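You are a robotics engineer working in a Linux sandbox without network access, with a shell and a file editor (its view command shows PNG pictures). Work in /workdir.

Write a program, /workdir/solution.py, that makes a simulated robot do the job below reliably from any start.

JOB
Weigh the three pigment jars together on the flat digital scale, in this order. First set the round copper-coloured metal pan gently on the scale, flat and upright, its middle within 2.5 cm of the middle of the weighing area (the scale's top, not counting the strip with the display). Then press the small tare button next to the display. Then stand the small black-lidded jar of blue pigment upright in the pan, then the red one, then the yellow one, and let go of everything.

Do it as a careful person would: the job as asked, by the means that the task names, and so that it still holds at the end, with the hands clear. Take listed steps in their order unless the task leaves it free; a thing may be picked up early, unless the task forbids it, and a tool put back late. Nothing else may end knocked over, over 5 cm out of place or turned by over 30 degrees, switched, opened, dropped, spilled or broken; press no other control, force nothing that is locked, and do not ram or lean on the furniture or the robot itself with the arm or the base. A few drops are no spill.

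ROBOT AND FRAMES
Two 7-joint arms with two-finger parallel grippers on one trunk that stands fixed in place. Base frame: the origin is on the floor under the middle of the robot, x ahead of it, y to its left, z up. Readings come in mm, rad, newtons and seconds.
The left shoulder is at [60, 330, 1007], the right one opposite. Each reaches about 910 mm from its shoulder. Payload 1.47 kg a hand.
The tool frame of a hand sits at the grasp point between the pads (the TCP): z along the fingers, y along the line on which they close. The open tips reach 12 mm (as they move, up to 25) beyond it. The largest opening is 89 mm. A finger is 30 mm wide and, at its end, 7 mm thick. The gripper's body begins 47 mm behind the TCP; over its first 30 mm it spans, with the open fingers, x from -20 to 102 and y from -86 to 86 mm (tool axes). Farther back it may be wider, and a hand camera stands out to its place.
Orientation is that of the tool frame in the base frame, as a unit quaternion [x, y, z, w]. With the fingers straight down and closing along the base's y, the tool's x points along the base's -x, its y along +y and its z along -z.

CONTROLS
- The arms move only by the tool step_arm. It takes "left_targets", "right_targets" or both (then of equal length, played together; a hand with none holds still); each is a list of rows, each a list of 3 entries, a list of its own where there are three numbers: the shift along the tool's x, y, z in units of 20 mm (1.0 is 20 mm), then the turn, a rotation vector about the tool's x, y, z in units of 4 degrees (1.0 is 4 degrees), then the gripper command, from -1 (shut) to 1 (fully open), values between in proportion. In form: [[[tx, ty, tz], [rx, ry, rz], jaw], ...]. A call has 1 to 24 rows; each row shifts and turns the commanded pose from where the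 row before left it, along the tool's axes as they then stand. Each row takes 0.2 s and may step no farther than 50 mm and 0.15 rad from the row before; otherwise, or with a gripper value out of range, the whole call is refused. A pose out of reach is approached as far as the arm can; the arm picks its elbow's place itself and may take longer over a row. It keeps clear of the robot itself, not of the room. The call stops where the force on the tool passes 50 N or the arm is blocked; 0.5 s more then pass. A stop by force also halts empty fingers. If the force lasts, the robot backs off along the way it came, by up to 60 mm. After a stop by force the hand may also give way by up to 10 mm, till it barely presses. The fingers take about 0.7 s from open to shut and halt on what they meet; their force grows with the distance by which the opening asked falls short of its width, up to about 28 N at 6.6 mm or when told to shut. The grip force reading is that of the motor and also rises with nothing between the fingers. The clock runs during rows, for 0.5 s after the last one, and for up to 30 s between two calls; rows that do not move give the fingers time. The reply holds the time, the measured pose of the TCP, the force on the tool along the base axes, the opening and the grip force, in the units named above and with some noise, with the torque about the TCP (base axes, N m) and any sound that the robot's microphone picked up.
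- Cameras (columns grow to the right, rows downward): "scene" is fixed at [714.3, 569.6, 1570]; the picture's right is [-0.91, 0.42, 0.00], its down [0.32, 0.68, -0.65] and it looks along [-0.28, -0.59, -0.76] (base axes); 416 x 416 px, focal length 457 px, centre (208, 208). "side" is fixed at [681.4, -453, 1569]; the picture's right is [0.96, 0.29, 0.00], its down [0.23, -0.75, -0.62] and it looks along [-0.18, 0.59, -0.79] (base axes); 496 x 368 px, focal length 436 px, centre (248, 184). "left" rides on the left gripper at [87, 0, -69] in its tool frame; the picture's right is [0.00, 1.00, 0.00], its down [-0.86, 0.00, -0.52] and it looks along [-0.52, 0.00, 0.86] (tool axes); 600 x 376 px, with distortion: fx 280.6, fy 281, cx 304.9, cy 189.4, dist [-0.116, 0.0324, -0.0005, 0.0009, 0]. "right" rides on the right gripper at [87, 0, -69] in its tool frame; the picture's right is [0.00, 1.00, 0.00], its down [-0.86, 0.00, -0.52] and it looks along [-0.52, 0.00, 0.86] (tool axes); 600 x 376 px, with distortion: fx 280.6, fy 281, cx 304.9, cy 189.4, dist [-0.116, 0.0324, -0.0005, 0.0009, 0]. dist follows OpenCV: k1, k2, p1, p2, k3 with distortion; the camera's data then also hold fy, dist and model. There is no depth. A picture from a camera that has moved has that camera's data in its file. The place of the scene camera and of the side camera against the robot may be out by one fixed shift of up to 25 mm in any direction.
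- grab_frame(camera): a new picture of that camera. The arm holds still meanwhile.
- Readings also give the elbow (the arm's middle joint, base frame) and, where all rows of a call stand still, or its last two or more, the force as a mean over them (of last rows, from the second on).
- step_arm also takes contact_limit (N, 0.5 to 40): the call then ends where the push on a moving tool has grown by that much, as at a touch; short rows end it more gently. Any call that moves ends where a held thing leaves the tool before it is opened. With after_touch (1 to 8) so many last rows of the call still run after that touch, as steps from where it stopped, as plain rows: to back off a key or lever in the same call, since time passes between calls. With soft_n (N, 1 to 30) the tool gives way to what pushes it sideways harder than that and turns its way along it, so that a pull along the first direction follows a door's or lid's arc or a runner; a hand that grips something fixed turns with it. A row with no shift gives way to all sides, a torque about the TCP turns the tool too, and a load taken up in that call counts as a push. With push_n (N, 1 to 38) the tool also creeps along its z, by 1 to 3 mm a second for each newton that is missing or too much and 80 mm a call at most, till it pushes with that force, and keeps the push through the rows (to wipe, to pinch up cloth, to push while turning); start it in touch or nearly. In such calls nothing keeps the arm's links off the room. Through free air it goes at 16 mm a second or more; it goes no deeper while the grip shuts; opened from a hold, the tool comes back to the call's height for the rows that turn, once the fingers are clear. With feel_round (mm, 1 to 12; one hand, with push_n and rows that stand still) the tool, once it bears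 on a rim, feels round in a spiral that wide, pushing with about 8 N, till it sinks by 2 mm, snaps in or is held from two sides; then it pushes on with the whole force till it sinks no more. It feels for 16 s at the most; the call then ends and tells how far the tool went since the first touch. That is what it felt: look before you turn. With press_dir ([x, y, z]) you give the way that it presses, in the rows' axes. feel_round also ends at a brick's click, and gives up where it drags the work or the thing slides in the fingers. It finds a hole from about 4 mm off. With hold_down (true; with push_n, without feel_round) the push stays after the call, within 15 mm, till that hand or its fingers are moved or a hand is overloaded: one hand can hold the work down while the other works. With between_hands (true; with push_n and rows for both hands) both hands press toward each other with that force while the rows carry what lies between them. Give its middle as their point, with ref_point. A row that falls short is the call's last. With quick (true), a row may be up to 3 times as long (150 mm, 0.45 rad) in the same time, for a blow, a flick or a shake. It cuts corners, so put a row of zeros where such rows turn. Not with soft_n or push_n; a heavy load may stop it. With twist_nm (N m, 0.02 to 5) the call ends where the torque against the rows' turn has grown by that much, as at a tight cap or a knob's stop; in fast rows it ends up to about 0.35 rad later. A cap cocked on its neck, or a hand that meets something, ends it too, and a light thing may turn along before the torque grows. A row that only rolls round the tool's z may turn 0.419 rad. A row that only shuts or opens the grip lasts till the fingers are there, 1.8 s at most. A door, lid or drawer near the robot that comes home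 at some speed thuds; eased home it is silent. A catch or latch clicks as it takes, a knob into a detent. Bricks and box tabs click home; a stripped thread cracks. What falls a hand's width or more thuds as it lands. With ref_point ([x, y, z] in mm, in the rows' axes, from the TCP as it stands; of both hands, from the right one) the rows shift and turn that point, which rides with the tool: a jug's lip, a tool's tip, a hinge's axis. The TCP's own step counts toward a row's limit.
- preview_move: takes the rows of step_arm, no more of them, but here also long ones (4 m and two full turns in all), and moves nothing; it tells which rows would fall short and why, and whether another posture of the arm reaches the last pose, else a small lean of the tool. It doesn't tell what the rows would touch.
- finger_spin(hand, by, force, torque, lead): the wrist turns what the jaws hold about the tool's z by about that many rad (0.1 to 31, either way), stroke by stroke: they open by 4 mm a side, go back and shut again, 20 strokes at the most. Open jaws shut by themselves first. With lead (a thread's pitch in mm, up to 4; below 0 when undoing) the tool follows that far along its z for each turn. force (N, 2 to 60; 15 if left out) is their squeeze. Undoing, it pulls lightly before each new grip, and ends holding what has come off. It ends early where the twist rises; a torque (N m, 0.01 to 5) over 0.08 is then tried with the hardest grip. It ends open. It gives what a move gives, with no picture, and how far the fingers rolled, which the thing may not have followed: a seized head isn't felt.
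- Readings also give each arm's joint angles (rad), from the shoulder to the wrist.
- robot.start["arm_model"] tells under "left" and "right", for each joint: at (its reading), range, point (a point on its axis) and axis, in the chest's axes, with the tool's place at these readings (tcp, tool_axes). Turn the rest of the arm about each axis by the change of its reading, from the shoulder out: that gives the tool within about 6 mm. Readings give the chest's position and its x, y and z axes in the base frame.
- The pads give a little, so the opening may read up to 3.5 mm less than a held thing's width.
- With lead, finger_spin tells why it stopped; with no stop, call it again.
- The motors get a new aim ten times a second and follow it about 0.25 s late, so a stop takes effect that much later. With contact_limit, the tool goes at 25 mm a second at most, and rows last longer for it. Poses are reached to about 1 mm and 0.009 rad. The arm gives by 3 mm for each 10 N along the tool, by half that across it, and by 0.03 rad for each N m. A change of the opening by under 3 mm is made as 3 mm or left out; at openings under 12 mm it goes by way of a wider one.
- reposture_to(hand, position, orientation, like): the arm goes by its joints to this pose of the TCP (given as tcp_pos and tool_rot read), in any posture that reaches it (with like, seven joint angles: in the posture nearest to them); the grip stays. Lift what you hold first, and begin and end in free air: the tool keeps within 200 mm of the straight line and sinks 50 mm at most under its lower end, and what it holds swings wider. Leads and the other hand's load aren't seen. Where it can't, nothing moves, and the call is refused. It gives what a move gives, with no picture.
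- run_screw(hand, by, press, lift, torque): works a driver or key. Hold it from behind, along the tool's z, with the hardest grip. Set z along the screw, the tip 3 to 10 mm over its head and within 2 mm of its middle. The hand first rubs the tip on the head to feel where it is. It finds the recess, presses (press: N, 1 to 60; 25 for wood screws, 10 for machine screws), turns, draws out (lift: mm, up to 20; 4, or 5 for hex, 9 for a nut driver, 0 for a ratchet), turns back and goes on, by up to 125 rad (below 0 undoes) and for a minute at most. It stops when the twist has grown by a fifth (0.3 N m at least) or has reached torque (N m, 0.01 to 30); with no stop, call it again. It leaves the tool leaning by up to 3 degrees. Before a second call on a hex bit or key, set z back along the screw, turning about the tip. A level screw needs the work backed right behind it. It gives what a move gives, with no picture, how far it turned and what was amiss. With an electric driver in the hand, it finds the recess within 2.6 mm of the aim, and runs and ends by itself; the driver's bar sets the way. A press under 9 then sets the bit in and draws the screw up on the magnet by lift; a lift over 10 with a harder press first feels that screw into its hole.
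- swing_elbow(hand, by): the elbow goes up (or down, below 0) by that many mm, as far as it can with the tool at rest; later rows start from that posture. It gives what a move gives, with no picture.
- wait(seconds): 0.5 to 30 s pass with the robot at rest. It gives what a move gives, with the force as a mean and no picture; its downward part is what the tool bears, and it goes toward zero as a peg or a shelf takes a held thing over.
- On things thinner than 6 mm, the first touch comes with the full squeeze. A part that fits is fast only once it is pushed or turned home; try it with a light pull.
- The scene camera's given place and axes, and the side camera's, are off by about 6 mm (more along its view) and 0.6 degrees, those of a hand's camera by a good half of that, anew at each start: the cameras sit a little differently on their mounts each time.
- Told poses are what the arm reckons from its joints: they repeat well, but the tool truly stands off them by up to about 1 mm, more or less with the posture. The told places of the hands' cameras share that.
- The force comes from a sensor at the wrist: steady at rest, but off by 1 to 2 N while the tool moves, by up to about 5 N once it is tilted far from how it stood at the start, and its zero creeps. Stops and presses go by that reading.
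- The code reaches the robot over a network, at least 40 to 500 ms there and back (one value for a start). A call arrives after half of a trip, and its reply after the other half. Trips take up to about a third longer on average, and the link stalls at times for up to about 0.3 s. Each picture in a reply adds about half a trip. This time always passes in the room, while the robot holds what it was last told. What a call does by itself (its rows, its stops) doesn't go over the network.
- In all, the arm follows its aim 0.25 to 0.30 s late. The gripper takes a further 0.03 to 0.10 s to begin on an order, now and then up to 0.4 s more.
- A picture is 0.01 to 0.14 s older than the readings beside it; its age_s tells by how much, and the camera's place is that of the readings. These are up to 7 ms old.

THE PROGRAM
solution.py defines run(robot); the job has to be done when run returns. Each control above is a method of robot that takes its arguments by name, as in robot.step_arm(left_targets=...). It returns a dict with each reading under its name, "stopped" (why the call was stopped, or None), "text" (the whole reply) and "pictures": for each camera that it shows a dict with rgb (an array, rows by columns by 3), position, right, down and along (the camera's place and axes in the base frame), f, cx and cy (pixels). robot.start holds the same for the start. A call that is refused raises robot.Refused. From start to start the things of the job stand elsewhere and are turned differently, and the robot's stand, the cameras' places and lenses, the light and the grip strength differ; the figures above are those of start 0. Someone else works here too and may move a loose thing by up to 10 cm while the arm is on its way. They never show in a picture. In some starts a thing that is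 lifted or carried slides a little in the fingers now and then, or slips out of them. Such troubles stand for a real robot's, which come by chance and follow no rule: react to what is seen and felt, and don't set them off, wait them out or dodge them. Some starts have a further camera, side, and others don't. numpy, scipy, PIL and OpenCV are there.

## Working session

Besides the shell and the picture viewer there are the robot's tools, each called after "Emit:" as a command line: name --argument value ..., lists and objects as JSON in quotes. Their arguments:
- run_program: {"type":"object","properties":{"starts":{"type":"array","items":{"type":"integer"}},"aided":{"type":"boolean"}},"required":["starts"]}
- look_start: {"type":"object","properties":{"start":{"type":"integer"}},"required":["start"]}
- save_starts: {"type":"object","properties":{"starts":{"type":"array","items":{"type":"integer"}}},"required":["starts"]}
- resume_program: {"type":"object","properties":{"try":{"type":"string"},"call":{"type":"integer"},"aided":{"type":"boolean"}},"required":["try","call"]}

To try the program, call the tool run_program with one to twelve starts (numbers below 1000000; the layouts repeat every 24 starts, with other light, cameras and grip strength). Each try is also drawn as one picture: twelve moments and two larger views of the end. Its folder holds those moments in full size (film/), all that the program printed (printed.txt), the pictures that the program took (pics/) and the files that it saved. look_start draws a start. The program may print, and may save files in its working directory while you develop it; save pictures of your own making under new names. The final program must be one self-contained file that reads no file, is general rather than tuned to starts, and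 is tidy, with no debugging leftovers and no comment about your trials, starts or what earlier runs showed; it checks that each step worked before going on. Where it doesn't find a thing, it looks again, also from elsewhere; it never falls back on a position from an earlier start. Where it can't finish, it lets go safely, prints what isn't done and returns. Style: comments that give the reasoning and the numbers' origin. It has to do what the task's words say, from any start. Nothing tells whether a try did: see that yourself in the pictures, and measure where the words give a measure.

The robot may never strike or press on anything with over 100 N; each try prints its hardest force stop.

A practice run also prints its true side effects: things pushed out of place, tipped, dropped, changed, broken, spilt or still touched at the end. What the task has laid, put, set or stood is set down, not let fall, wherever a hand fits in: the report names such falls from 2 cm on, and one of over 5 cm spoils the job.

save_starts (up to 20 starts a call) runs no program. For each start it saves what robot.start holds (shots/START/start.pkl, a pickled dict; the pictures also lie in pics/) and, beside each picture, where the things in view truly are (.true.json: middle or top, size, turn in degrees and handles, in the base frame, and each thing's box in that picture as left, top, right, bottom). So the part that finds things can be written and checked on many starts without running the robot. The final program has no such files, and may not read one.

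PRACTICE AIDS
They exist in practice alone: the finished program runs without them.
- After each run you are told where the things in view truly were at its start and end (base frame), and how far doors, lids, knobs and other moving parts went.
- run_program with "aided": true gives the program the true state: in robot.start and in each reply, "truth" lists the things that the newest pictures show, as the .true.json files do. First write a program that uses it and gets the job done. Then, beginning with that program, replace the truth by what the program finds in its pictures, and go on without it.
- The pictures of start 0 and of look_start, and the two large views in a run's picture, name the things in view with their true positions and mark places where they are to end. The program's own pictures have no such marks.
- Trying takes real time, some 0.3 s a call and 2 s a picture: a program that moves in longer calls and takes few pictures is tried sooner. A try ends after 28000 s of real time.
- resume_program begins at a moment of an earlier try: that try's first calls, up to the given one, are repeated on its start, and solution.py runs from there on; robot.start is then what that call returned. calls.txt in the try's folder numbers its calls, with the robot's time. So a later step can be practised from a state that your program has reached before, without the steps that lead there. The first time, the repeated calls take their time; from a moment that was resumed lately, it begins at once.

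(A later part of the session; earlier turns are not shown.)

```bash
cd /workdir/dev; cat parts/1_things.py parts/2_vision.py
```

```text
"""Weigh three pigment jars: pan onto the scale, tare, then the blue, red and yellow jar.

Only the hand cameras are used: they come close, and they can be calibrated on the spot.
Every place, the table's height too, is measured anew in each run; only the things' shapes
are known beforehand. Lengths are in mm, angles in degrees, forces in N, in the base frame.
"""
from collections import Counter, namedtuple
from functools import partial
from itertools import combinations, product

import cv2
import numpy as np
from scipy.ndimage import gaussian_filter1d, maximum_filter
from scipy.optimize import least_squares, linear_sum_assignment
from scipy.spatial.transform import Rotation

UP = np.array([0.0, 0.0, 1.0])

# ---------------------------------------------------------------------------------------
# The things. Outer sizes are the items' own; the details are read off rectified close-ups.
# ---------------------------------------------------------------------------------------
JARS = ("blue", "red", "yellow")        # in the order that the job asks for
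JAR_R, JAR_H = 28.0, 72.0
LID_R, LID_FOOT = 26.4, 60.0            # the lid's radius and the height of its lower edge
SHOULDER, PIGMENT_TOP = 50.0, 28.0      # heights of the glass's full width and of the powder
PAN_R, PAN_H = 90.0, 60.0
PAN_FLOOR = 6.0                         # height of the inner floor
PAN_INNER_R = 84.0                      # the wall tapers; this is at the fingertips' depth
SCALE_HALF = np.array([110.0, 85.0])    # its x runs from the display to the far end
SCALE_H, SCALE_CORNER = 18.0, 18.0
WEIGHING_MIDDLE = np.array([18.0, 0.0, SCALE_H])
DISPLAY, DISPLAY_HALF = np.array([-86.0, 0.0, SCALE_H]), np.array([12.3, 30.2])
BUTTON, BUTTON_R = np.array([-86.0, -55.0, SCALE_H + 2.0]), 8.0
TIN_R, TIN_H = 45.0, 125.0
BRUSH_LEAN = 30.0                       # a brush that lies across the tin leans this much
ROUND = {"pan": (PAN_R, PAN_H), "bowl": (80.0, 51.0), "tin": (TIN_R, TIN_H),
         "brush": (16.0, 120.0),        # the part above the tin, stout enough for a bunch
         **{colour: (JAR_R, JAR_H) for colour in JARS}}


class Trouble(Exception):
    """A step did not work out; the text says what was seen or felt."""


def heading(angle):
    """Level unit vector(s) at this angle from the x axis."""
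    a = np.radians(angle)
    return np.stack([np.cos(a), np.sin(a), np.zeros_like(a)], -1)


def bearing(vector):
    return np.degrees(np.arctan2(vector[..., 1], vector[..., 0]))


def level_length(vector):
    return np.hypot(vector[..., 0], vector[..., 1])


def wrap(angle):
    return (angle + 180.0) % 360.0 - 180.0


def ramp(value, low, high):
    """0 up to low, 1 from high on, and straight in between."""
    return np.clip((value - low) / (high - low), 0.0, 1.0)


def turned(yaw, pitch=0.0):
    return Rotation.from_euler("ZY", [yaw, pitch], degrees=True).as_matrix()


def corner_distance(a, b):
    """Signed distance to a solid, from the signed distances to two of its square faces."""
    return np.hypot(np.maximum(a, 0), np.maximum(b, 0)) + np.minimum(np.maximum(a, b), 0)


class Thing:
    """A rigid thing of known shape: the middle of its underside and its axes."""

    def __init__(self, kind, foot, axes=None):
        self.kind = kind
        self.foot = np.array(foot, float)
        self.axes = np.eye(3) if axes is None else axes

    def world(self, points):
        return self.foot + np.asarray(points) @ self.axes.T

    def local(self, points):
        return (points - self.foot) @ self.axes

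    @property
    def height(self):
        return SCALE_H if self.kind == "scale" else ROUND[self.kind][1]

    @property
    def middle(self):
        return self.world(UP * self.height / 2)

    @property
    def lean(self):
        return np.degrees(np.arccos(np.clip(self.axes[2, 2], -1, 1)))

    def moved(self, step):
        """Shifted by step[:3] and turned about its middle by the rotation vector step[3:]."""
        axes = Rotation.from_rotvec(step[3:], degrees=True).as_matrix() @ self.axes
        return Thing(self.kind, self.middle + step[:3] - axes[:, 2] * self.height / 2, axes)

    def distance(self, points):
        """From the points to its surface, below zero inside."""
        p = self.local(points)
        above = np.abs(p[..., 2] - self.height / 2) - self.height / 2
        if self.kind == "scale":
            beside = np.abs(p[..., :2]) - SCALE_HALF
            return corner_distance(corner_distance(beside[..., 0], beside[..., 1]), above)
        radius = level_length(p)
        beside = radius - ROUND[self.kind][0]
        if self.kind == "pan":
            wall = corner_distance(np.maximum(beside, PAN_INNER_R - radius), above)
            return np.minimum(wall, corner_distance(beside, p[..., 2] - PAN_FLOOR))
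        return corner_distance(beside, above)

    def edges(self, eye):
        """Points and directions (own axes) along the edges that show from the eye."""
        if self.kind == "scale":
            parts = [rectangle(UP * SCALE_H, SCALE_HALF - 1, SCALE_CORNER, 16),
                     rectangle(DISPLAY, DISPLAY_HALF, 2, 10),
                     circle(BUTTON, BUTTON_R, np.arange(0, 360, 30))]
        elif self.kind in JARS:
            parts = jar_edges(self.local(eye))
        else:   # The rims are thin and many-sided; they show 1 mm inside the outer size.
            parts = [circle(UP * self.height, ROUND[self.kind][0] - 1, np.arange(0, 360, 2.5))]
        if self.kind == "tin":
            parts += flanks(self.local(eye), TIN_R, np.linspace(5, TIN_H, 25))
        return tuple(np.vstack(part) for part in zip(*parts))


def circle(middle, radius, angles):
    return middle + radius * heading(angles), heading(angles + 90.0)


def rectangle(middle, half, corner, count):
    """Points and directions along a level rectangle's sides, leaving out the corners."""
    points, directions = [], []
    for side in range(4):
        out, along = heading(90.0 * side), heading(90.0 * side + 90)
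        steps = np.linspace(-1, 1, count)[:, None] * (half[1 - side % 2] - corner)
        points.append(middle + out * half[side % 2] + steps * along)
        directions.append(np.tile(along, (count, 1)))
    return np.vstack(points), np.vstack(directions)


def facing_angles(eye, radius, shares):
    """Angles round a cylinder on the side that faces the eye; shares of +-1 are its outline."""
    if level_length(eye) < 1.3 * radius:        # seen end on, the side is too thin to use
        return np.zeros(0)
    return bearing(eye) + np.degrees(np.arccos(radius / level_length(eye))) * np.asarray(shares)


def flanks(eye, radius, heights):
    """The two straight edges of a cylinder's outline."""
    return [(radius * out + heights[:, None] * UP, np.tile(UP, (len(heights), 1)))
            for out in heading(facing_angles(eye, radius, [-1, 1]))]


def jar_edges(eye):
    """The lid's top and the glass's foot are rounded off, so they show 0.7 mm smaller."""
    whole, near = np.arange(0, 360, 8), facing_angles(eye, JAR_R, np.linspace(-0.9, 0.9, 9))
    return [circle(UP * (JAR_H - 0.5), LID_R - 0.7, whole if eye[2] > JAR_H else near),
            circle(UP * LID_FOOT, LID_R, near),
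            circle(UP * 2.5, JAR_R - 0.7, whole if eye[2] < 0 else near),
            *flanks(eye, LID_R, np.linspace(LID_FOOT + 1, JAR_H - 2, 3)),
            *flanks(eye, JAR_R, np.linspace(6, SHOULDER - 4, 7))]


def unhidden(points, eye, others):
    """Whether the eye sees each point past the other things; steps are under a wall's width."""
    towards = (eye - points) / np.linalg.norm(eye - points, axis=-1, keepdims=True)
    line = points[..., None, :] + np.arange(3.0, 130.0, 5.0)[:, None] * towards[..., None, :]
    free = np.ones(points.shape[:-1], bool)
    for other in others:
        free &= other.distance(line).min(axis=-1) > 0
    return free


# ---------------------------------------------------------------------------------------
# Pictures
# ---------------------------------------------------------------------------------------
CAMERA_PLACE = np.array([87.0, 0.0, -69.0])     # in the tool frame, from the robot's data
CAMERA_AXES = np.array([[0, 1, 0], [-0.855, 0, -0.518], [-0.518, 0, 0.855]]).T
# A finger's thickness by distance from its tip: 7 mm is given, the rest is from pictures.
FINGER_PROFILE = ((0, 7), (17, 7), (19, 13), (36, 14), (46, 24), (60, 34), (80, 42))
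FINGER_HALF_WIDTH = 15.0


def tip_reach(opening):
    """How far the tips stand beyond the TCP: they swing on an arc from 25 (shut) to 12 mm."""
    return np.interp(opening, [30, 56, 70, 89], [25, 22, 19, 12])


class Camera:
    """What is learnt about a hand camera in this run."""

    def __init__(self):
        self.mount = np.zeros(6)    # shift and rotation vector (rad) off its told place
        self.gain = np.ones(3)      # makes grey things grey and the table's green value 110


class View:
    """One picture of a hand camera, with the means to look up places in it."""

    def __init__(self, picture, camera, opening):
        self.camera = camera
        self.rgb = np.asarray(picture["rgb"], np.float32)
        self.told_place = np.asarray(picture["position"], float)
        self.told_axes = np.array([picture[k] for k in ("right", "down", "along")], float).T
        self.focal = np.array([picture["f"], picture.get("fy", picture["f"])])
        self.centre = np.array([picture["cx"], picture["cy"]])
        self.dist = np.asarray(picture.get("dist", np.zeros(5)), float)
        self.clear = self.beside_fingers(opening)
        self.layers = None

    @property
    def eye(self):
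        return self.told_place + self.told_axes @ self.camera.mount[:3]

    @property
    def axes(self):
        return self.told_axes @ cv2.Rodrigues(self.camera.mount[3:])[0]

    def through_lens(self, points):
        """Pixels of points given in the camera's axes; those behind it land far outside."""
        depth = np.maximum(points[..., 2], 1e-3)
        x, y = np.clip(points[..., 0] / depth, -4, 4), np.clip(points[..., 1] / depth, -4, 4)
        k1, k2, p1, p2, k3 = self.dist
        r2 = x * x + y * y
        radial = 1 + r2 * (k1 + r2 * (k2 + r2 * k3))
        bent = np.stack([x * radial + 2 * p1 * x * y + p2 * (r2 + 2 * x * x),
                         y * radial + 2 * p2 * x * y + p1 * (r2 + 2 * y * y)], -1)
        return bent * self.focal + self.centre

    def project(self, points):
        return self.through_lens((points - self.eye) @ self.axes)

    def rays(self, pixels):
        """Directions, in the camera's axes, in which these pixels look."""
        bent = (np.reshape(pixels, (-1, 1, 2)) - self.centre) / self.focal
        flat = cv2.undistortPointsIter(bent, np.eye(3), self.dist, None, None, (3, 30, 1e-6))
        return np.c_[flat[:, 0], np.ones(len(flat))]

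    def at_height(self, directions, z):
        """Where lines of sight (base axes) meet the level z."""
        eye = self.eye
        return eye + directions * (z - eye[2]) / np.minimum(directions[..., 2:], -1e-3)

    def beside_fingers(self, opening):
        """1 where the hand's own fingers leave the view free, allowing for the mount's error."""
        mask = np.ones(self.rgb.shape[:2], np.float32)
        slack, width = 3.0, FINGER_HALF_WIDTH + 4
        for side, piece in product((-1, 1), zip(FINGER_PROFILE, FINGER_PROFILE[1:])):
            corners = np.array([[x, side * (opening / 2 + y), tip_reach(opening) + slack - back]
                                for back, thick in piece
                                for x in (-width, width) for y in (-slack, thick + 2 * slack)])
            pixels = self.through_lens((corners - CAMERA_PLACE) @ CAMERA_AXES)
            cv2.fillConvexPoly(mask, cv2.convexHull(pixels.astype(np.int32)), 0)
        return mask

    def layer(self, name):
        """How much (0 to 1) each pixel looks like a material, or "tone" for finding edges.

        Log ratios of the channels hardly change with shade. In pictures of these things,
        (red/green, green/blue) lies near (0, 0) for lids, scale and bowl, between (0.2, 0.25)
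        and (0.4, 0.85) for the wood, to the red side of that for copper, beyond 0.7 in the
        first for red pigment, and over 1 or under -0.2 in the second for yellow and blue.
        """
        if self.layers is None:
            log = np.log(cv2.GaussianBlur(self.rgb, (0, 0), 0.8) * np.float32(self.camera.gain) + 8)
            u, v = log[..., 0] - log[..., 1], log[..., 1] - log[..., 2]
            redness = u - 0.35 * v
            blue = ramp(0.5 * u - v, 0.15, 0.3) * (1 - ramp(u, 0.25, 0.4))
            copper = ramp(redness, 0.2, 0.3) * (1 - blue)
            yellow = ramp(v - 1.5 * u, 0.35, 0.6) * ramp(u, -0.05, 0.05)
            warm = ramp(u + v, 0.25, 0.45)
            grey = (1 - warm) * (1 - blue) * (1 - copper)
            self.layers = {"blue": blue, "yellow": yellow, "red": ramp(redness, 0.45, 0.7),
                           "copper": copper, "grey": grey,
                           "white": grey * ramp(log[..., 1], np.log(90), np.log(130)),
                           "wood": warm * (1 - copper) * (1 - yellow),
                           "tone": np.dstack([log.mean(2), u, 0.7 * v])}
        return self.layers[name]

    def sample(self, name, points):
        """A material's share at these points, and whether (1 or 0) each is in view."""
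        pixels = self.project(points)
        seen = pick(self.clear, pixels) > 0.99
        return pick(self.layer(name), pixels) * seen, seen.astype(np.float32)


def pick(image, pixels):
    """The image's values at these (column, row) places, zero outside it."""
    if pixels.size == 0:
        return np.zeros(pixels.shape[:-1] + image.shape[2:], np.float32)
    grid = np.float32(pixels).reshape(len(pixels), -1, 2)
    return cv2.remap(image, grid, None, cv2.INTER_LINEAR).reshape(pixels.shape[:-1] + image.shape[2:])


def matched_marks(views):
    """For each pair of views, the rays to the paint spots and grain that both of them show."""
    sift = cv2.SIFT_create(1000, contrastThreshold=0.015, enable_precise_upscale=True)
    marks = []
    for view in views:
        grey = view.rgb @ np.float32([0.1, 0.4, 0.5])      # paint stands out from wood in blue
        grey = np.uint8(np.clip(grey * 100 / max(np.median(grey), 1), 0, 255))
        points, looks = sift.detectAndCompute(grey, np.uint8(view.clear))
        if len(points) > 1:
            marks.append((view, view.rays([p.pt for p in points]), looks))
    pairs = []
    for (one, rays, looks), (other, other_rays, other_looks) in combinations(marks, 2):
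        matches = np.array([(best.queryIdx, best.trainIdx)
                            for best, second in cv2.BFMatcher().knnMatch(looks, other_looks, 2)
                            if best.distance < 0.8 * second.distance])     # Lowe's ratio test
        if len(matches):
            pairs.append((one, rays[matches[:, 0]], other, other_rays[matches[:, 1]]))
    return pairs


def calibrate(views):
    """Find the cameras' mounts and colour casts; return the table's height.

    A mark on the table must land on the same spot from every view. As the hands turn and
    tilt between the views, that settles both the mounts and the height.
    """
    pairs = matched_marks(views)
    if not pairs:
        raise Trouble("the pictures show no table")
    cameras = list(dict.fromkeys(view.camera for view in views))
    usual = np.array([3, 3, 5, 0.005, 0.005, 0.005])       # the mounts' stated errors

    def landings(z):
        return np.hstack([[one.at_height(rays @ one.axes.T, z),
                           other.at_height(other_rays @ other.axes.T, z)]
                          for one, rays, other, other_rays in pairs])

    def misses(z):
        return np.subtract(*landings(z))[:, :2]

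    def residuals(guess, kept):
        for camera, mount in zip(cameras, guess[1:].reshape(-1, 6)):
            camera.mount = mount * usual
        return np.r_[misses(guess[0])[kept].ravel(), 2 * guess[1:]]

    lowest = min(view.eye[2] for view in views)
    height = max(np.arange(lowest - 700, lowest - 100, 4),
                 key=lambda z: np.sum(level_length(misses(z)) < 12))
    guess = np.r_[height, np.zeros(6 * len(cameras))]
    for gate in (20, 5, 2.5):       # from what the told mounts allow to two or three pixels
        kept = level_length(misses(guess[0])) < gate
        if kept.sum() < 60:
            raise Trouble("too few marks on the table agree between the pictures")
        guess = least_squares(residuals, guess, loss="soft_l1", args=(kept,)).x
        residuals(guess, kept)
    marks = landings(guess[0])[0][kept]
    for camera in cameras:
        balance_colours(camera, [view for view in views if view.camera is camera], marks)
    return guess[0]


def balance_colours(camera, views, marks):
    """Among the marks most is wood; what is far less warm is scale, bowl and lids: grey."""
    low, high = np.percentile(marks, [2, 98], axis=0)
    points = np.random.default_rng(0).uniform(low, high, (20000, 3))
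    colours = np.vstack([pick(view.rgb, pixels)[pick(view.clear, pixels) > 0.99]
                         for view in views for pixels in [view.project(points)]]) + 4
    warmth = np.log(colours[:, 0] / colours[:, 2])
    greys = colours[warmth < max(np.median(warmth) - 0.55, np.percentile(warmth, 3))]
    camera.gain = np.median(greys[:, 1:2] / greys, axis=0) * 114 / np.median(colours[:, 1])


# ---------------------------------------------------------------------------------------
# Finding things: roughly by their colours on a map, then exactly by their edges
# ---------------------------------------------------------------------------------------
CELL = 3.0      # of the maps, which cover all that the arms can reach ahead of the robot
MAP = np.stack(np.meshgrid(np.arange(120, 1000, CELL), np.arange(-850, 850, CELL), [0.0],
                           indexing="ij"), -1)[:, :, 0]


def material_map(views, material, z):
    """A material's mean share at level z. What lies at that level is sharp, the rest smeared."""
    share, seen = np.sum([view.sample(material, MAP + z * UP) for view in views], axis=0)
    return share / (seen + 0.1)


def patch_contrast(shares, distance, band):
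    """Mean share inside an outline less that in a band around it, for each place on the map.

    distance gives the signed distance of points from the outline."""
    steps = np.arange(-55, 56) * CELL       # room for the scale, the largest thing
    apart = distance(np.stack(np.meshgrid(steps, steps, [0.0], indexing="ij"), -1)[:, :, 0])
    inside, around = apart < -1, (apart > 2) & (apart < 2 + band)
    return cv2.filter2D(shares, -1, inside / inside.sum() - around / around.sum())


def peaks(scores, least, count):
    """The best local maxima over the map, as places at height 0."""
    found = np.argwhere((scores >= least) & (scores == maximum_filter(scores, 11)))
    return [MAP[i, j] for i, j in sorted(found, key=lambda at: -scores[tuple(at)])[:count]]


def discs(shares, radius, least, count=1):
    return peaks(patch_contrast(shares, lambda p: level_length(p) - radius, 12), least, count)


PROFILE = np.arange(-30, 30.1, 0.5)     # pixels across an edge that are searched


def edge_profiles(view, thing, steps, others):
    """Across each visible edge: the picture's edge strength, and the pixels moved per step."""
    points, directions = thing.edges(view.eye)
    pixels = view.project(thing.world(points))
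    along = view.project(thing.world(points + 0.5 * directions)) - pixels
    across = along[:, ::-1] * [1, -1] / (np.linalg.norm(along, axis=1, keepdims=True) + 1e-9)
    shifts = np.stack([np.sum((view.project(thing.moved(0.05 * step).world(points)) - pixels)
                              * across, axis=1) / 0.05 for step in steps], axis=1)
    line = pixels[:, None] + PROFILE[:, None] * across[:, None]
    before, after = line - across[:, None], line + across[:, None]
    usable = pick(view.clear, before) * pick(view.clear, after) > 0.99
    step = np.linalg.norm(pick(view.layer("tone"), after) - pick(view.layer("tone"), before), axis=2)
    strength = usable * step / (step + 0.2)     # levels off, so no single glare decides
    shown = usable[:, len(PROFILE) // 2] & unhidden(thing.world(points), view.eye, others)
    return strength[shown], shifts[shown]


def climb(score, count, rounds=7, tries=300):
    """Cross-entropy search for the best `count` numbers, each expected within about +-1."""
    random = np.random.default_rng(0)
    best, spread = np.zeros(count), np.eye(count)
    for done in range(rounds):
        trials = random.multivariate_normal(best, spread, tries)
        trials[0] = best
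        elite = trials[np.argsort(-score(trials, 0.55 ** done))[:tries // 8]]
        best, spread = elite.mean(axis=0), 0.8 * np.cov(elite.T) + 0.2 * spread
    return best


def fit_edges(views, thing, steps, others=()):
    """Move a thing onto the pictures' edges; return it and the share of its edges that show.

    Each row of steps (as for Thing.moved) is a way in which the thing may well be off."""
    support = 0.0
    for window in (None, 4.0, 2.5, 2.0):        # a wide search, then ever nearer edges (pixels)
        strength, shifts = (np.vstack(part) for part in
                            zip(*[edge_profiles(view, thing, steps, others) for view in views]))
        if len(strength) < 15:
            return thing, 0.0
        if window is None:
            amounts = strongest_overlay(strength, shifts)
        else:
            amounts, support = nearest_overlay(strength, shifts, window)
        thing = thing.moved(amounts @ steps)
    return thing, support


def strongest_overlay(strength, shifts):
    """The amounts of each step that gather most edge strength, searched from blurred to sharp."""
    def score(trials, width):
        blurred = gaussian_filter1d(strength, 1 + 0.6 * width * np.linalg.norm(shifts, axis=1).mean())
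        at = np.rint((trials @ shifts.T - PROFILE[0]) / (PROFILE[1] - PROFILE[0])).astype(int)
        return blurred[np.arange(len(shifts)), np.clip(at, 0, len(PROFILE) - 1)].mean(axis=1)

    return climb(score, shifts.shape[1])


def nearest_overlay(strength, shifts, window):
    """Robust least squares onto the strongest edge within the window, and the share that agrees."""
    near = strength * (np.abs(PROFILE) <= window)
    top = near.max(axis=1)
    crest = np.maximum(near - 0.9 * top[:, None], 0) + 1e-9
    offsets = crest @ PROFILE / crest.sum(axis=1)
    real = ramp(top, 0.25, 0.45)        # wood grain and noise stay under about 0.35
    amounts = np.zeros(shifts.shape[1])
    for tolerance in (window, window / 2, 1.0):
        weighted = shifts.T * real / (1 + ((offsets - shifts @ amounts) / tolerance) ** 2)
        amounts = np.linalg.solve(weighted @ shifts + 2 * np.eye(len(amounts)), weighted @ offsets)
    return amounts, np.mean(real * (np.abs(offsets - shifts @ amounts) < 1.75))


def freedoms(x=0.0, y=0.0, z=0.0, about_x=0.0, about_y=0.0, about_z=0.0, axes=np.eye(3)):
    """Steps for fit_edges: so far along and about each of these axes."""
    sizes = np.array([x, y, z, about_x, about_y, about_z])
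    return (np.kron(np.eye(2), axes.T) * sizes[:, None])[sizes > 0]


def best_fit(fits, least):
    thing, support = max(fits, key=lambda fit: fit[1], default=(None, 0.0))
    return thing if support > least else None


def find_scale(views, table, pans, known):
    """A grey rectangle; with the pan on it, it is also sought under that, turned as last seen."""
    grey = material_map(views, "grey", table + SCALE_H)
    yaws = np.arange(-90, 90, 10)
    scores = [patch_contrast(grey, lambda p, yaw=yaw: (np.abs(p @ turned(yaw))[..., :2]
                                                      - SCALE_HALF).max(axis=-1), 15)
              for yaw in yaws]
    best = np.argmax([score.max() for score in scores])
    # The outline is the same both ways round; the display's and button's edges decide.
    guesses = [Thing("scale", place + table * UP, turned(yaws[best] + half))
               for place in peaks(scores[best], 0.4, 1) for half in (0, 180)]
    for scale, pan in product(known, pans):
        shift = (pan.foot - scale.world(WEIGHING_MIDDLE)) * [1, 1, 0]
        guesses += [scale, Thing("scale", scale.foot + shift, scale.axes)]
    return best_fit([fit_edges(views, guess, freedoms(5, 5, about_z=4), pans) for guess in guesses], 0.5)


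def find_bowl(views, table, scale):
    radius, height = ROUND["bowl"]
    white = material_map(views, "white", table + height)
    white[scale.distance(MAP + table * UP) <= 0] = 0        # its steel can glare white
    return [Thing("bowl", place + table * UP) for place in discs(white, radius - 2, 0.35)]


def find_tin(views, table, wood):
    """The blue tin, and a brush in each direction in which the wood behind is hidden."""
    # Its inside is too dark to look blue, so it also counts that no wood shows through it.
    blue = cv2.blur(material_map(views, "blue", table + 10), (25, 25))
    solid = 1 - np.max([material_map(views, "wood", table + h) for h in (5, 60, 120)], axis=0)
    shape = patch_contrast(solid ** 2, lambda p: level_length(p) - TIN_R, 12)
    for place in peaks(shape * ramp(blue, 0.1, 0.3), 0.2, 1):
        tin, _ = fit_edges(views, Thing("tin", place + table * UP), freedoms(8, 8))
        found = [tin]
        for yaw in np.arange(0.0, 360.0, 10.0):
            brush = Thing("brush", tin.world((TIN_R - 6) * heading(yaw) + TIN_H * UP),
                          turned(yaw, BRUSH_LEAN))
            points = brush.world(np.linspace(20, 90, 15)[:, None] * UP)
            shown = expected = 0.0
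            for view in views:
                behind = (view.at_height(points - view.eye, table) - MAP[0, 0]) / CELL
                backed = pick(wood, behind[:, 1::-1]) > 0.5
                share, seen = view.sample("wood", points)
                shown, expected = shown + share @ backed, expected + seen @ backed
            if shown <= 0.6 * expected:     # holds too where no view can tell
                found.append(brush)
        return found
    return []


def find_pan(views, table):
    """Its rim is a copper disc, whether it stands on the table, the scale or aslant on both."""
    fits = [fit_edges(views, Thing("pan", place + z * UP), freedoms(5, 5, 6, 4, 4))
            for z in (table, table + SCALE_H)
            for place in discs(material_map(views, "copper", z + PAN_H), PAN_R, 0.15)]
    return best_fit(fits, 0.55)


def lid_share(views, jar, others):
    """How much of the lid's top looks grey."""
    points = jar.world(np.vstack([r * heading(np.arange(0, 360, 30)) for r in (10, 20)]) + JAR_H * UP)
    return mean_share(views, "grey", lambda eye: points, others)


def pigment_share(views, jar, colour, others):
    """How much of the jar's side shows this pigment; its label covers up to about half."""
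    def side(eye):
        out = JAR_R * heading(facing_angles(jar.local(eye), JAR_R, np.linspace(-0.8, 0.8, 9)))
        return jar.world((out[:, None] + np.linspace(5, PIGMENT_TOP - 1, 6)[:, None] * UP).reshape(-1, 3))

    return mean_share(views, colour, side, others)


def mean_share(views, material, points_for, others):
    total = count = 0.0
    for view in views:
        points = points_for(view.eye)
        free = unhidden(points, view.eye, others)
        share, seen = view.sample(material, points)
        total, count = total + share @ free, count + seen @ free
    return total / (count + 1)


def find_standing_jars(views, levels, others):
    """All upright jars, whatever their colour, on any of these levels."""
    fits = [fit_edges(views, Thing(JARS[0], place + z * UP), freedoms(4, 4, 1), others)
            for z in levels for place in discs(material_map(views, "grey", z + JAR_H), LID_R, 0.25, 12)]
    jars = []
    for jar, support in sorted(fits, key=lambda fit: -fit[1]):
        if (support > 0.65 and lid_share(views, jar, others) > 0.6
                and all(level_length(jar.foot - other.foot) > JAR_R for other in jars)):
            jars.append(jar)
    return jars


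def find_fallen_jar(views, colour, levels, others):
    return None


def text_width(view, scale):
    """The width of the display's text, or None where it cannot be made out."""
    step = 0.5
    down, across = (np.arange(-half + 3, half - 3, step) for half in DISPLAY_HALF)
    points = np.stack(np.meshgrid(down, across, [0.0], indexing="ij"), -1)[:, :, 0]
    pixels = view.project(scale.world(DISPLAY + points))
    light = cv2.GaussianBlur(pick(view.rgb, pixels).mean(axis=2), (0, 0), 1) + 1
    paper = cv2.morphologyEx(light, cv2.MORPH_CLOSE, np.ones((21, 21)))    # wider than a digit
    ink = (1 - light / paper).max(axis=0)
    if pick(view.clear, pixels).min() < 0.99 or ink.max() < 0.15:
        return None
    return step * np.ptp(np.flatnonzero(ink > (ink.max() + ink.min()) / 2))
```

```bash
cd /workdir/dev; cat parts/3_arm.py
```

```text
# ---------------------------------------------------------------------------------------
# The arms. A pose is [x, y, z, yaw, tilt, roll]: with all angles zero the fingers point
# down and the camera is on the side away from the robot; tilt swings the fingertips toward
# the camera's side (which lifts the camera and adds reach), roll swings them to the left.
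# ---------------------------------------------------------------------------------------
WIDE_OPEN = 89.0
ROW_SHIFT, ROW_TURN, MOST_ROWS = 20.0, 4.0, 24      # step_arm's units and its limit
# (mm, degrees) for each row of 0.2 s; the limits are 50 mm and 8.6 degrees.
BRISK, STEADY, SLOW, CREEP = (36.0, 7.0), (22.0, 5.0), (5.0, 2.0), (1.5, 1.0)
FINGERS_DOWN = np.diag([1.0, -1.0, -1.0])


def tool_axes(poses):
    angles = np.asarray(poses)[..., 3:] * [1, -1, 1]
    turns = Rotation.from_euler("ZYX", angles.reshape(-1, 3), degrees=True).as_matrix()
    return (turns @ FINGERS_DOWN).reshape(angles.shape[:-1] + (3, 3))


def raised(poses, by):
    return np.asarray(poses) + np.multiply.outer(by, [0, 0, 1.0, 0, 0, 0])


def into_tool(thing, pose):
    """The thing as the tool at this pose has it, in the tool's frame."""
    axes = tool_axes(pose)
    return Thing(thing.kind, (thing.foot - pose[:3]) @ axes, axes.T @ thing.axes)


def out_of_tool(held, pose):
    axes = tool_axes(pose)
    return Thing(held.kind, pose[:3] + axes @ held.foot, axes @ held.axes)


def landing_pose(held, spot, yaw, lying):
    """The pose, at this yaw, with which the held thing stands upright on the spot, or lies there."""
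    up, foot = held.axes[:, 2], held.foot
    if lying:
        up = np.cross(up, [0, np.copysign(1, -up[0]), 0])
        foot = held.middle - JAR_R * up
    pose = np.r_[spot, yaw, np.degrees([np.arctan2(up[0], -up[2]), 0])]
    if held.kind == "pan":      # its wall, and with it the fingers, are not upright
        pose[4:] = np.degrees([np.arcsin(up[0]), np.arctan2(-up[1], -up[2])])
    pose[:3] -= tool_axes(pose) @ foot
    return pose


def leg_lengths(corners, pace):
    """How many rows each leg between these poses takes."""
    legs = np.diff(corners, axis=0)
    return np.maximum(np.linalg.norm(legs[:, :3], axis=1) / pace[0],
                      np.linalg.norm(legs[:, 3:], axis=1) / pace[1])


def hand_balls(opening):
    """Balls [x, y, z, radius] in the tool's frame that make up the hand, from its given sizes."""
    balls = [(*CAMERA_PLACE, 23), (62, 0, -100, 18),            # camera and its bracket
             (-45, 0, -105, 30), (0, 0, -130, 48), (0, 0, -165, 52), (0, 0, -205, 50),
             (0, 0, -247, 55)]
    for side in (-1, 1):
        balls += [(0, side * (opening / 2 + 22), -64, 20), (0, side * 22, -70, 22),
                  (0, side * 28, -98, 38)]
        for back in (3.5, 13, 24, 34, 46, 58):
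            r = np.interp(back, *np.transpose(FINGER_PROFILE)) / 2
            balls += [(x * max(FINGER_HALF_WIDTH - r, 0), side * (opening / 2 + r),
                       tip_reach(opening) - back, r) for x in (-1, 0, 1)]
    return np.unique(balls, axis=0)


def load_balls(held):
    """Points (balls of no size) round a held thing's foot, waist and top, in the tool's frame."""
    radius, height = ROUND[held.kind]
    ring = radius * heading(np.linspace(0, 360, 8 + int(radius / 4), endpoint=False))
    points = held.world(np.vstack([ring[::3] / 2, ring, ring + UP * height / 2, ring + UP * height]))
    return np.c_[points, np.zeros(len(points))]


def clearance(poses, balls, distance):
    """Least room between the balls, carried by the tool, and the surroundings, for each pose."""
    centres = poses[..., None, :3] + balls[:, :3] @ np.swapaxes(tool_axes(poses), -1, -2)
    return (distance(centres) - balls[:, 3]).min(axis=-1)


def crowding(room, least, ample):
    """A cost: 0 with ample room, 1 with the least that will do, and forbidding below that."""
    return ramp(-room, -ample, -least) ** 2 + FORBIDDEN * (room < least)


FORBIDDEN = 1000.0


class Link:
    """The robot and its latest readings."""

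    def __init__(self, robot):
        self.robot = robot
        self.readings = robot.start

    def call(self, control, **arguments):
        try:
            reply = getattr(self.robot, control)(**arguments)
        except self.robot.Refused as refusal:
            raise Trouble(f"the robot refused {control}: {refusal}") from refusal
        self.readings = {**self.readings, **reply}
        return reply


class Arm:
    """One arm with its hand and camera: readings, plain moves and a model of its joints."""

    def __init__(self, link, side):
        self.link, self.side = link, side
        self.outward = 1.0 if side == "left" else -1.0
        self.camera = Camera()
        self.jaw = 1.0
        self.held = None        # the thing in the fingers, in the tool's frame
        self.model = {k: np.array(v, float) for k, v in link.readings["arm_model"][side].items()}
        shoulder, elbow, wrist = self.model["point"][[0, 3, 4]]
        self.full_span = np.linalg.norm(elbow - shoulder) + np.linalg.norm(wrist - elbow)
        self.shoulder = self.chain(self.read("joint angles")[None])[2][0, 0]

    def read(self, name):
        return np.array(self.link.readings[f"{self.side}_{name}"], float)

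    @property
    def opening(self):
        return float(self.read("finger_gap"))

    @property
    def pose(self):
        """The yaw is counted as the last joint is wound, so that turning never crosses its stop."""
        place = self.read("tcp_pos")
        turn = Rotation.from_quat(self.read("tool_rot")) * Rotation.from_matrix(FINGERS_DOWN)
        yaw, pitch, roll = turn.as_euler("ZYX", degrees=True)
        sense = -np.sign(self.model["axis"][6] @ self.model["tool_axes"][2])
        wound = self.facing(place) + sense * np.degrees(self.read("joint angles")[6])
        return np.r_[place, wound + wrap(yaw - wound), -pitch, roll]

    def facing(self, place):
        """The yaw at which the last joint is near its middle when the hand is at this place."""
        return bearing(place[..., :3] - self.shoulder)

    def stretch(self, places):
        """A rough cost for working at these places: with the fingers down, the arm reaches 720 mm."""
        return crowding(720 - level_length(places - self.shoulder), 0, 100)

    def unwound(self, pose):
        """The same pose with its yaw within half a turn of that."""
        facing = self.facing(pose)
        return np.r_[pose[:3], facing + wrap(pose[3] - facing), pose[4:]]

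    def aloft(self, height):
        """The pose above the hand at this height or more; a stretched arm has to draw in for it."""
        pose = self.pose
        pose[2] = max(pose[2], height)
        poses = pose - np.outer(np.arange(0, 121, 15), np.r_[heading(self.facing(pose)), 0, 0, 0])
        strain, _ = self.rehearse(np.linspace(self.pose, poses, 5, axis=1))
        return poses[np.argmax(strain[:, -1] < FORBIDDEN)]

    def view(self, reply):
        return View(reply["pictures"][self.side], self.camera, self.opening)

    def look(self):
        return self.view(self.link.call("grab_frame", camera=self.side))

    def rows(self, poses):
        poses = np.vstack([self.pose, *poses])
        axes = tool_axes(poses)
        shifts = np.einsum("nji,nj->ni", axes[:-1], np.diff(poses[:, :3], axis=0))
        turns = Rotation.from_matrix(np.swapaxes(axes[:-1], 1, 2) @ axes[1:]).as_rotvec(degrees=True)
        return [[(shift / ROW_SHIFT).tolist(), (turn / ROW_TURN).tolist(), self.jaw]
                for shift, turn in zip(shifts, turns)]

    def step(self, rows, **options):
        return self.link.call("step_arm", **{f"{self.side}_targets": rows}, **options)["stopped"]

    def drive(self, corners, pace, **options):
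        """Go through these poses in straight legs; return why the robot stopped, if it did."""
        corners = np.vstack([self.pose, *corners])
        poses = [pose for a, b, rows in zip(corners, corners[1:], leg_lengths(corners, pace))
                 for pose in np.linspace(a, b, int(np.ceil(rows)) + 1)[1:]]
        for first in range(0, len(poses), MOST_ROWS - 1):
            piece = poses[first:first + MOST_ROWS - 1]
            stopped = self.step(self.rows(piece + piece[-1:]), **options)   # one row to settle
            if stopped:
                return stopped
        return None

    def go(self, corners, pace, **options):
        """Like drive, where nothing should be met and the last pose has to be reached."""
        stopped = self.drive(corners, pace, **options)
        short = np.linalg.norm(self.pose[:3] - corners[-1][:3])
        if stopped or short > 8:        # the robot is good to 1 or 2 mm where it can reach
            raise Trouble(f"the {self.side} hand ended {short:.0f} mm off its aim ({stopped})")

    def set_opening(self, opening):
        self.jaw = 2 * opening / WIDE_OPEN - 1
        self.step([[[0, 0, 0], [0, 0, 0], self.jaw]] * 2)

    def steady_force(self):
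        """The upward force on the hand at rest, where the sensor is at its best."""
        self.link.call("wait", seconds=0.5)
        return self.read("contact_force")[2]

    def chain(self, joints):
        """For each row of joint angles: the TCP, the tool's axes, the joints' points and axes."""
        turn = np.tile(np.transpose(self.link.readings["chest axes"]), (len(joints), 1, 1))
        shift = np.array(self.link.readings["chest position"])
        points, axes = [], []
        for point, axis, angles in zip(self.model["point"], self.model["axis"],
                                       (joints - self.model["at"]).T):
            points.append(turn @ point + shift)
            axes.append(turn @ axis)
            turn = turn @ Rotation.from_rotvec(angles[:, None] * axis).as_matrix()
            shift = points[-1] - turn @ point
        return (turn @ self.model["tcp"] + shift, turn @ self.model["tool_axes"].T,
                np.stack(points, axis=1), np.stack(axes, axis=1))

    def rehearse(self, ways):
        """Follow many ways (way, step, pose) on the model; return the strain and the arm's balls.

        The robot spends its spare joint on moving the joints least, those near a stop above all."""
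        joints = np.tile(self.read("joint angles"), (len(ways), 1))
        tcp, tool, points, axes = self.chain(joints)
        strains, balls = [], []
        for poses in np.swapaxes(ways, 0, 1):
            wanted = tool_axes(poses)
            for _ in range(3):      # Newton steps, in metres and radians
                error = np.c_[(poses[:, :3] - tcp) / 1000,
                              np.cross(tool, wanted, axis=1).sum(axis=2) / 2]
                slopes = np.concatenate([np.cross(axes, tcp[:, None] - points) / 1000, axes], axis=2)
                willing = slopes * np.clip(self.leeway(joints) / 0.6, 0.05, 1)[..., None] ** 2
                damped = np.swapaxes(slopes, 1, 2) @ willing + 1e-5 * np.eye(6)
                change = willing @ np.linalg.solve(damped, error[..., None])
                joints = joints + np.clip(change[..., 0], -0.4, 0.4)
                tcp, tool, points, axes = self.chain(joints)
            missed = np.linalg.norm(poses[:, :3] - tcp, axis=1) > 2
            strains.append(self.strain(joints, points) + FORBIDDEN * missed)
            balls.append(arm_balls(points, axes))
        return np.stack(strains, axis=1), np.stack(balls, axis=1)

    def leeway(self, joints):
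        low, high = self.model["range"].T
        return np.minimum(joints - low, high - joints)

    def strain(self, joints, points):
        """A cost for being near full stretch, tightly folded, a joint's stop or a straight wrist."""
        span = np.linalg.norm(points[:, 4] - points[:, 0], axis=1)
        return (crowding(self.full_span - span, 9, 50) + crowding(span, 200, 300)
                + crowding(self.leeway(joints).min(axis=1), 0.06, 0.5)
                + crowding(joints[:, 5], 0.2, 0.6))     # at 0 the elbow would swing round


ARM_RADIUS = 55.0       # the links are about 100 mm thick


def arm_balls(points, axes):
    """Centres of balls along the upper arm and forearm; elbow and wrist bulge along their axes."""
    shoulder, elbow, wrist = points[:, 0], points[:, 3], points[:, 4]
    return np.stack([shoulder + (elbow - shoulder) * share for share in (0.6, 0.8)]
                    + [elbow + (wrist - elbow) * share for share in np.linspace(0, 1, 9)]
                    + [place + side * axes[:, joint] for side in (-55, 55) for place, joint in
                       ((elbow, 3), (wrist, 5), (0.8 * wrist + 0.2 * elbow, 5))], axis=1)
```

```bash
cd /workdir/dev; cat parts/4_plan.py
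```

```text
# ---------------------------------------------------------------------------------------
# The table as a whole, and plans for moving over it
# ---------------------------------------------------------------------------------------
FLAT = 6.0      # the lean that a fit may show of a thing that stands flat


def called(kind):
    return f"{kind} jar" if kind in JARS else kind


class Bench:
    """What stands on the table, as last seen."""

    def __init__(self, table):
        self.table = table
        self.things = {}        # the scale, the pan and the jars, by name, unless in a hand
        self.clutter = []       # all else, which only has to be kept clear of
        self.wood = None        # a map of the bare table

    def __getitem__(self, kind):
        if kind not in self.things:
            raise Trouble(f"the {called(kind)} is not to be seen")
        return self.things[kind]

    def note(self, thing):
        if thing is not None:
            self.things[thing.kind] = thing

    def only(self, *kinds):
        return [thing for kind, thing in self.things.items() if kind in kinds]

    def all_but(self, *kinds):
        return self.clutter + [thing for kind, thing in self.things.items() if kind not in kinds]

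    def apart(self, points, but=()):
        """How far the points are from the nearest thing."""
        return np.min([thing.distance(points) for thing in self.all_but(*but)], axis=0)

    def room(self, points, but=()):
        """How far the points are from the nearest thing or the table."""
        return np.minimum(self.apart(points, but), points[..., 2] - self.table)

    def over_pan(self, place):
        return any(level_length(place - pan.foot) < PAN_INNER_R for pan in self.only("pan"))

    def jars_in_pan(self):
        return [jar for jar in self.only(*JARS) if self.over_pan(jar.middle)]

    def ground(self, place):
        """The height of what is under a place: the pan's floor, the scale or the table."""
        if self.over_pan(place):
            return self["pan"].foot[2] + PAN_FLOOR
        return self.table + SCALE_H * any(np.all(np.abs(scale.local(place)[:2]) < SCALE_HALF)
                                          for scale in self.only("scale"))

    def settled(self, thing):
        """What is seen to stand or lie about flat on the ground does so exactly."""
        ground, middle = self.ground(thing.middle), thing.middle
        if thing.lean < FLAT and abs(thing.foot[2] - ground) < 6:
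            return Thing(thing.kind, [*middle[:2], ground])
        if abs(thing.lean - 90) < FLAT and abs(middle[2] - JAR_R - ground) < 6:
            return lying_jar(thing.kind, [*middle[:2], ground], bearing(thing.axes[:, 2]))
        return thing

    def take_stock(self, views):
        """Find everything afresh in the pictures of a survey."""
        last_scale, last_jars = self.only("scale"), self.only(*JARS)
        self.things = {}
        self.wood = material_map(views, "wood", self.table)
        self.clutter = find_tin(views, self.table, self.wood)
        pan = find_pan(views, self.table)
        self.note(find_scale(views, self.table, [pan] if pan else [], last_scale))
        self.note(pan and self.settled(pan))
        self.clutter += find_bowl(views, self.table, self["scale"])
        screens = [self["pan"]] + self.clutter[:1]
        levels = [self.table, self.table + SCALE_H + PAN_FLOOR / 2]     # or scale and pan's floor
        jars = find_standing_jars(views, levels, screens)
        # The pan can hide a jar's pigment, so it also counts where each colour stood before.
        scores = np.reshape([[pigment_share(views, jar, colour, screens)
                              + 0.2 * any(last.kind == colour and level_length(last.foot - jar.foot) < 15
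                                          for last in last_jars)
                              for colour in JARS] for jar in jars], (-1, len(JARS)))
        for jar, colour in zip(*linear_sum_assignment(scores, maximize=True)):
            if scores[jar, colour] > 0.04 or len(jars) == len(JARS):
                self.note(self.settled(Thing(JARS[colour], jars[jar].foot)))
        for colour in JARS:
            if colour not in self.things:
                jar = find_fallen_jar(views, colour, levels, screens + self.only(*JARS))
                self.note(jar and self.settled(jar))

    def free_spots(self, thing, arm):
        """Bare places on the table near a thing, with room for it and a hand, in the arm's reach."""
        radius, places = ROUND[thing.kind][0], MAP + self.table * UP
        # Paint spots are blurred away; what is left is the table's edge and things of any kind.
        bare = CELL * cv2.distanceTransform(np.uint8(cv2.blur(self.wood, (13, 13)) > 0.45), cv2.DIST_L2, 5)
        costs = (crowding(bare - radius, 20, 80) + crowding(self.apart(places, [thing.kind]) - radius, 25, 90)
                 + arm.stretch(places) + level_length(places - thing.foot) / 600)
        spots = []
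        while len(spots) < 4 and costs.min() < FORBIDDEN:
            spots.append(places[np.unravel_index(np.argmin(costs), costs.shape)])
            costs[level_length(places - spots[-1]) < 60] = FORBIDDEN
        return spots


def lying_jar(colour, spot, yaw):
    """A jar on its side with its middle over the spot and its lid toward yaw."""
    return Thing(colour, np.asarray(spot) + JAR_R * UP - JAR_H / 2 * heading(yaw), turned(yaw, 90))


HOVER = 65.0        # above a grasp: the open fingertips are then clear of the thing's top
LIFT = 22.0         # loads travel this low, so that one that slips out comes to no harm
SLIDE = 45.0        # how far a load can slide down the pads before it leaves them
JAR_GRIP = 50.0     # the pads then hold the glass, and the hand stays above the pan's rim
# The pan is too wide for the hand, so its wall is pinched, with the fingers along its taper
# and deep enough for the pads to bear its tipping moment (0.8 N m).
PINCH_R, PINCH_HEIGHT, PINCH_ROLL = 85.0, 42.0, 8.0
YAWS = np.arange(0.0, 360.0, 10.0)


def jaw_room(bench, kind, place):
    """The opening with which to come to a thing or leave it; in the pan, 7 mm a side must do."""
    return 40.0 if kind == "pan" else 2 * JAR_R + 14 if bench.over_pan(place) else WIDE_OPEN


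def grasps(thing):
    """Groups of grasp poses; those of a group all give the hand the same hold on the thing."""
    def all_round(offset, tilt, roll):
        return [np.r_[thing.world(turned(yaw) @ offset), yaw, tilt, roll] for yaw in YAWS]

    if thing.kind == "pan":
        return [all_round([0, -side * PINCH_R, PINCH_HEIGHT], 0, side * PINCH_ROLL) for side in (-1, 1)]
    if thing.lean < FLAT:
        return [all_round(JAR_GRIP * UP, tilt, 0) for tilt in (0, 10, 20, 30)]
    # A fallen jar is gripped across; 6 mm over its axis, so that the tips miss the ground.
    place, yaw = thing.world(42 * UP) + 6 * UP, bearing(thing.axes[:, 2])
    return [[np.r_[place, yaw + half, tilt, 0]] for half in (0, 180) for tilt in range(-30, 61, 10)]


def best_pose(bench, arm, poses, opening, but=(), yaw=None, extra=0.0):
    """The cost and index of the pose that is easiest to come down to, and that pose unwound.

    but names things that the hand is to touch; near yaw, the hand has least to turn."""
    poses = np.array([arm.unwound(pose) for pose in poses])
    descent = raised(poses[:, None], np.linspace(0, HOVER, 5))
    room = clearance(descent, hand_balls(opening), partial(bench.room, but=but)).min(axis=1)
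    costs = (extra + crowding(room, 2, 30) + np.abs(poses[:, 4]) / 60
             + np.abs(poses[:, 3] - (arm.facing(poses) if yaw is None else yaw)) / 400)
    hopeful = np.flatnonzero(costs < FORBIDDEN)
    if len(hopeful):
        ways = np.concatenate([np.linspace(arm.pose, raised(poses[hopeful], HOVER + LIFT), 10, axis=1),
                               poses[hopeful, None]], axis=1)
        strain, links = arm.rehearse(ways)
        costs[hopeful] += strain[:, -2:].max(axis=1) + arm_crowding(bench, links[:, -1])
    best = np.argmin(costs)
    return costs[best], best, poses[best]


def arm_crowding(bench, links):
    """The elbow is foreseen to a few degrees only, hence the wide berth."""
    return crowding(bench.room(links).min(axis=-1) - ARM_RADIUS, 5, 60)


def best_landing(bench, arm, held, spots, lying, yaw=None):
    """The cost, the spot and the pose for setting a held thing on one of the spots; early ones are preferred."""
    poses = [landing_pose(held, spot, turn, lying) for spot in spots for turn in YAWS]
    cost, best, pose = best_pose(bench, arm, poses, jaw_room(bench, held.kind, spots[0]), [held.kind],
                                 yaw, np.repeat(0.15 * np.arange(len(spots)), len(YAWS)))
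    return cost, spots[best // len(YAWS)], pose


Move = namedtuple("Move", "cost arm thing grasp spot lying")
NO_MOVE = Move(FORBIDDEN, None, None, None, None, None)


def cheapest(moves):
    return min([NO_MOVE, *moves], key=lambda move: move.cost)


def best_move(bench, arms, thing, spots, lying=False):
    """The easiest way for one of the arms to take the thing to one of the spots."""
    moves = []
    for arm, group in product(arms if spots else [], grasps(thing)):
        cost, spot, landing = best_landing(bench, arm, into_tool(thing, group[0]), spots, lying)
        if cost < FORBIDDEN:
            more, _, grasp = best_pose(bench, arm, group, jaw_room(bench, thing.kind, thing.middle),
                                       [thing.kind], landing[3])
            moves.append(Move(cost + more, arm, thing, grasp, spot, lying))
    return cheapest(moves)


def next_move(bench, arms, thing, spots):
    """The move to one of the spots, or else to a stop on the table from which that is easy.

    So one arm brings nearer what the other cannot reach, and a fallen jar is stood up. If
    the hand has no room to tilt for that, as in the pan, the jar is first laid in the open."""
    direct = best_move(bench, arms, thing, spots)
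    if direct.cost < 2.5:
        return direct
    stops = bench.free_spots(thing, nearest(arms, spots[0]))
    moves = [direct]
    for stop in stops:
        there = best_move(bench, arms, thing, [stop])
        if there.cost < FORBIDDEN:
            onward = best_move(bench, arms, Thing(thing.kind, stop), spots)
            moves.append(there._replace(cost=there.cost + onward.cost + 0.5))
    if cheapest(moves) is NO_MOVE and thing.lean > 45:
        return best_move(bench, arms, thing, stops, lying=True)
    return cheapest(moves)


def nearest(arms, place):
    return min(arms, key=lambda arm: level_length(place - arm.shoulder))


def best_way(bench, arm, goal, pace):
    """Poses that lead to the goal, or as near above it as leaves the hand and its load room.

    Straight and curved tracks are each raised over what is in their way. An empty hand likes
    them high. A load is kept low, yet it must pass everything even if it slides down the
    pads meanwhile; for that reason too it never comes down here, but only by touch."""
    start, hand = arm.pose, hand_balls(arm.opening)
    shares = np.linspace(0, 1, int(leg_lengths([start, goal], pace)[0]) + 3)
    bow = np.sin(np.pi * shares)
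    aside = np.r_[np.cross(UP, goal[:3] - start[:3]), 0, 0, 0]
    lifts = np.r_[0:160:8, 160:320:30]
    ways = []
    for bulge in (0.0, -0.15, 0.15, -0.35, 0.35):
        track = start + np.outer(shares, goal - start) + np.outer(bulge * bow, aside)
        tiers = raised(track[:, None], lifts[:-1])
        blocked = clearance(tiers, hand, bench.room) < 14
        if arm.held:
            load = load_balls(arm.held)
            blocked |= clearance(tiers, load, lambda points: points[..., 2] - bench.table) < 14
            blocked |= clearance(raised(tiers, 10 - SLIDE), load, bench.apart) < 14
        needed = maximum_filter((blocked * lifts[1:]).max(axis=1), 3)
        ways += [raised(track, np.maximum(needed, arch * bow)) for arch in (0, 70, 160)]
    ways = np.array(ways)
    if arm.held:
        ways[..., 2] = np.maximum.accumulate(ways[..., 2], axis=1)
    strain, links = arm.rehearse(ways)
    costs = (strain + arm_crowding(bench, links))[:, 1:].sum(axis=1)
    if costs.min() >= FORBIDDEN:
        raise Trouble(f"the {arm.side} arm has no free way")
    costs = costs / len(shares) + np.linalg.norm(np.diff(ways[..., :3], axis=1), axis=2).sum(axis=1) / 1000
    if arm.held:
        costs += (ways[..., 2].mean(axis=1) + ways[:, -1, 2]) / 100
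    else:
        costs += crowding(clearance(ways, hand, bench.room), 0, 120).mean(axis=1)
    return ways[np.argmin(costs)]


JAR_RING = 41.0     # three jars this far from the pan's middle leave 15 mm between them


def jar_spots(middle, taken, first):
    """Spots round the pan's middle for the jars still to come, as far apart as can be.

    In an empty pan the first lies at that bearing. There are none if the jars do not fit."""
    ring = middle + JAR_RING * heading(first + np.arange(0, 360, 5))
    if not taken:
        return list(ring[::len(ring) // len(JARS)])

    def least_gap(spots):
        return min(level_length(a - b) - 2 * JAR_R for i, a in enumerate(spots) for b in (*taken, *spots[:i]))

    spots = max(combinations(ring, len(JARS) - len(taken)), key=least_gap)
    return list(spots) if least_gap(spots) > 3 else []
```

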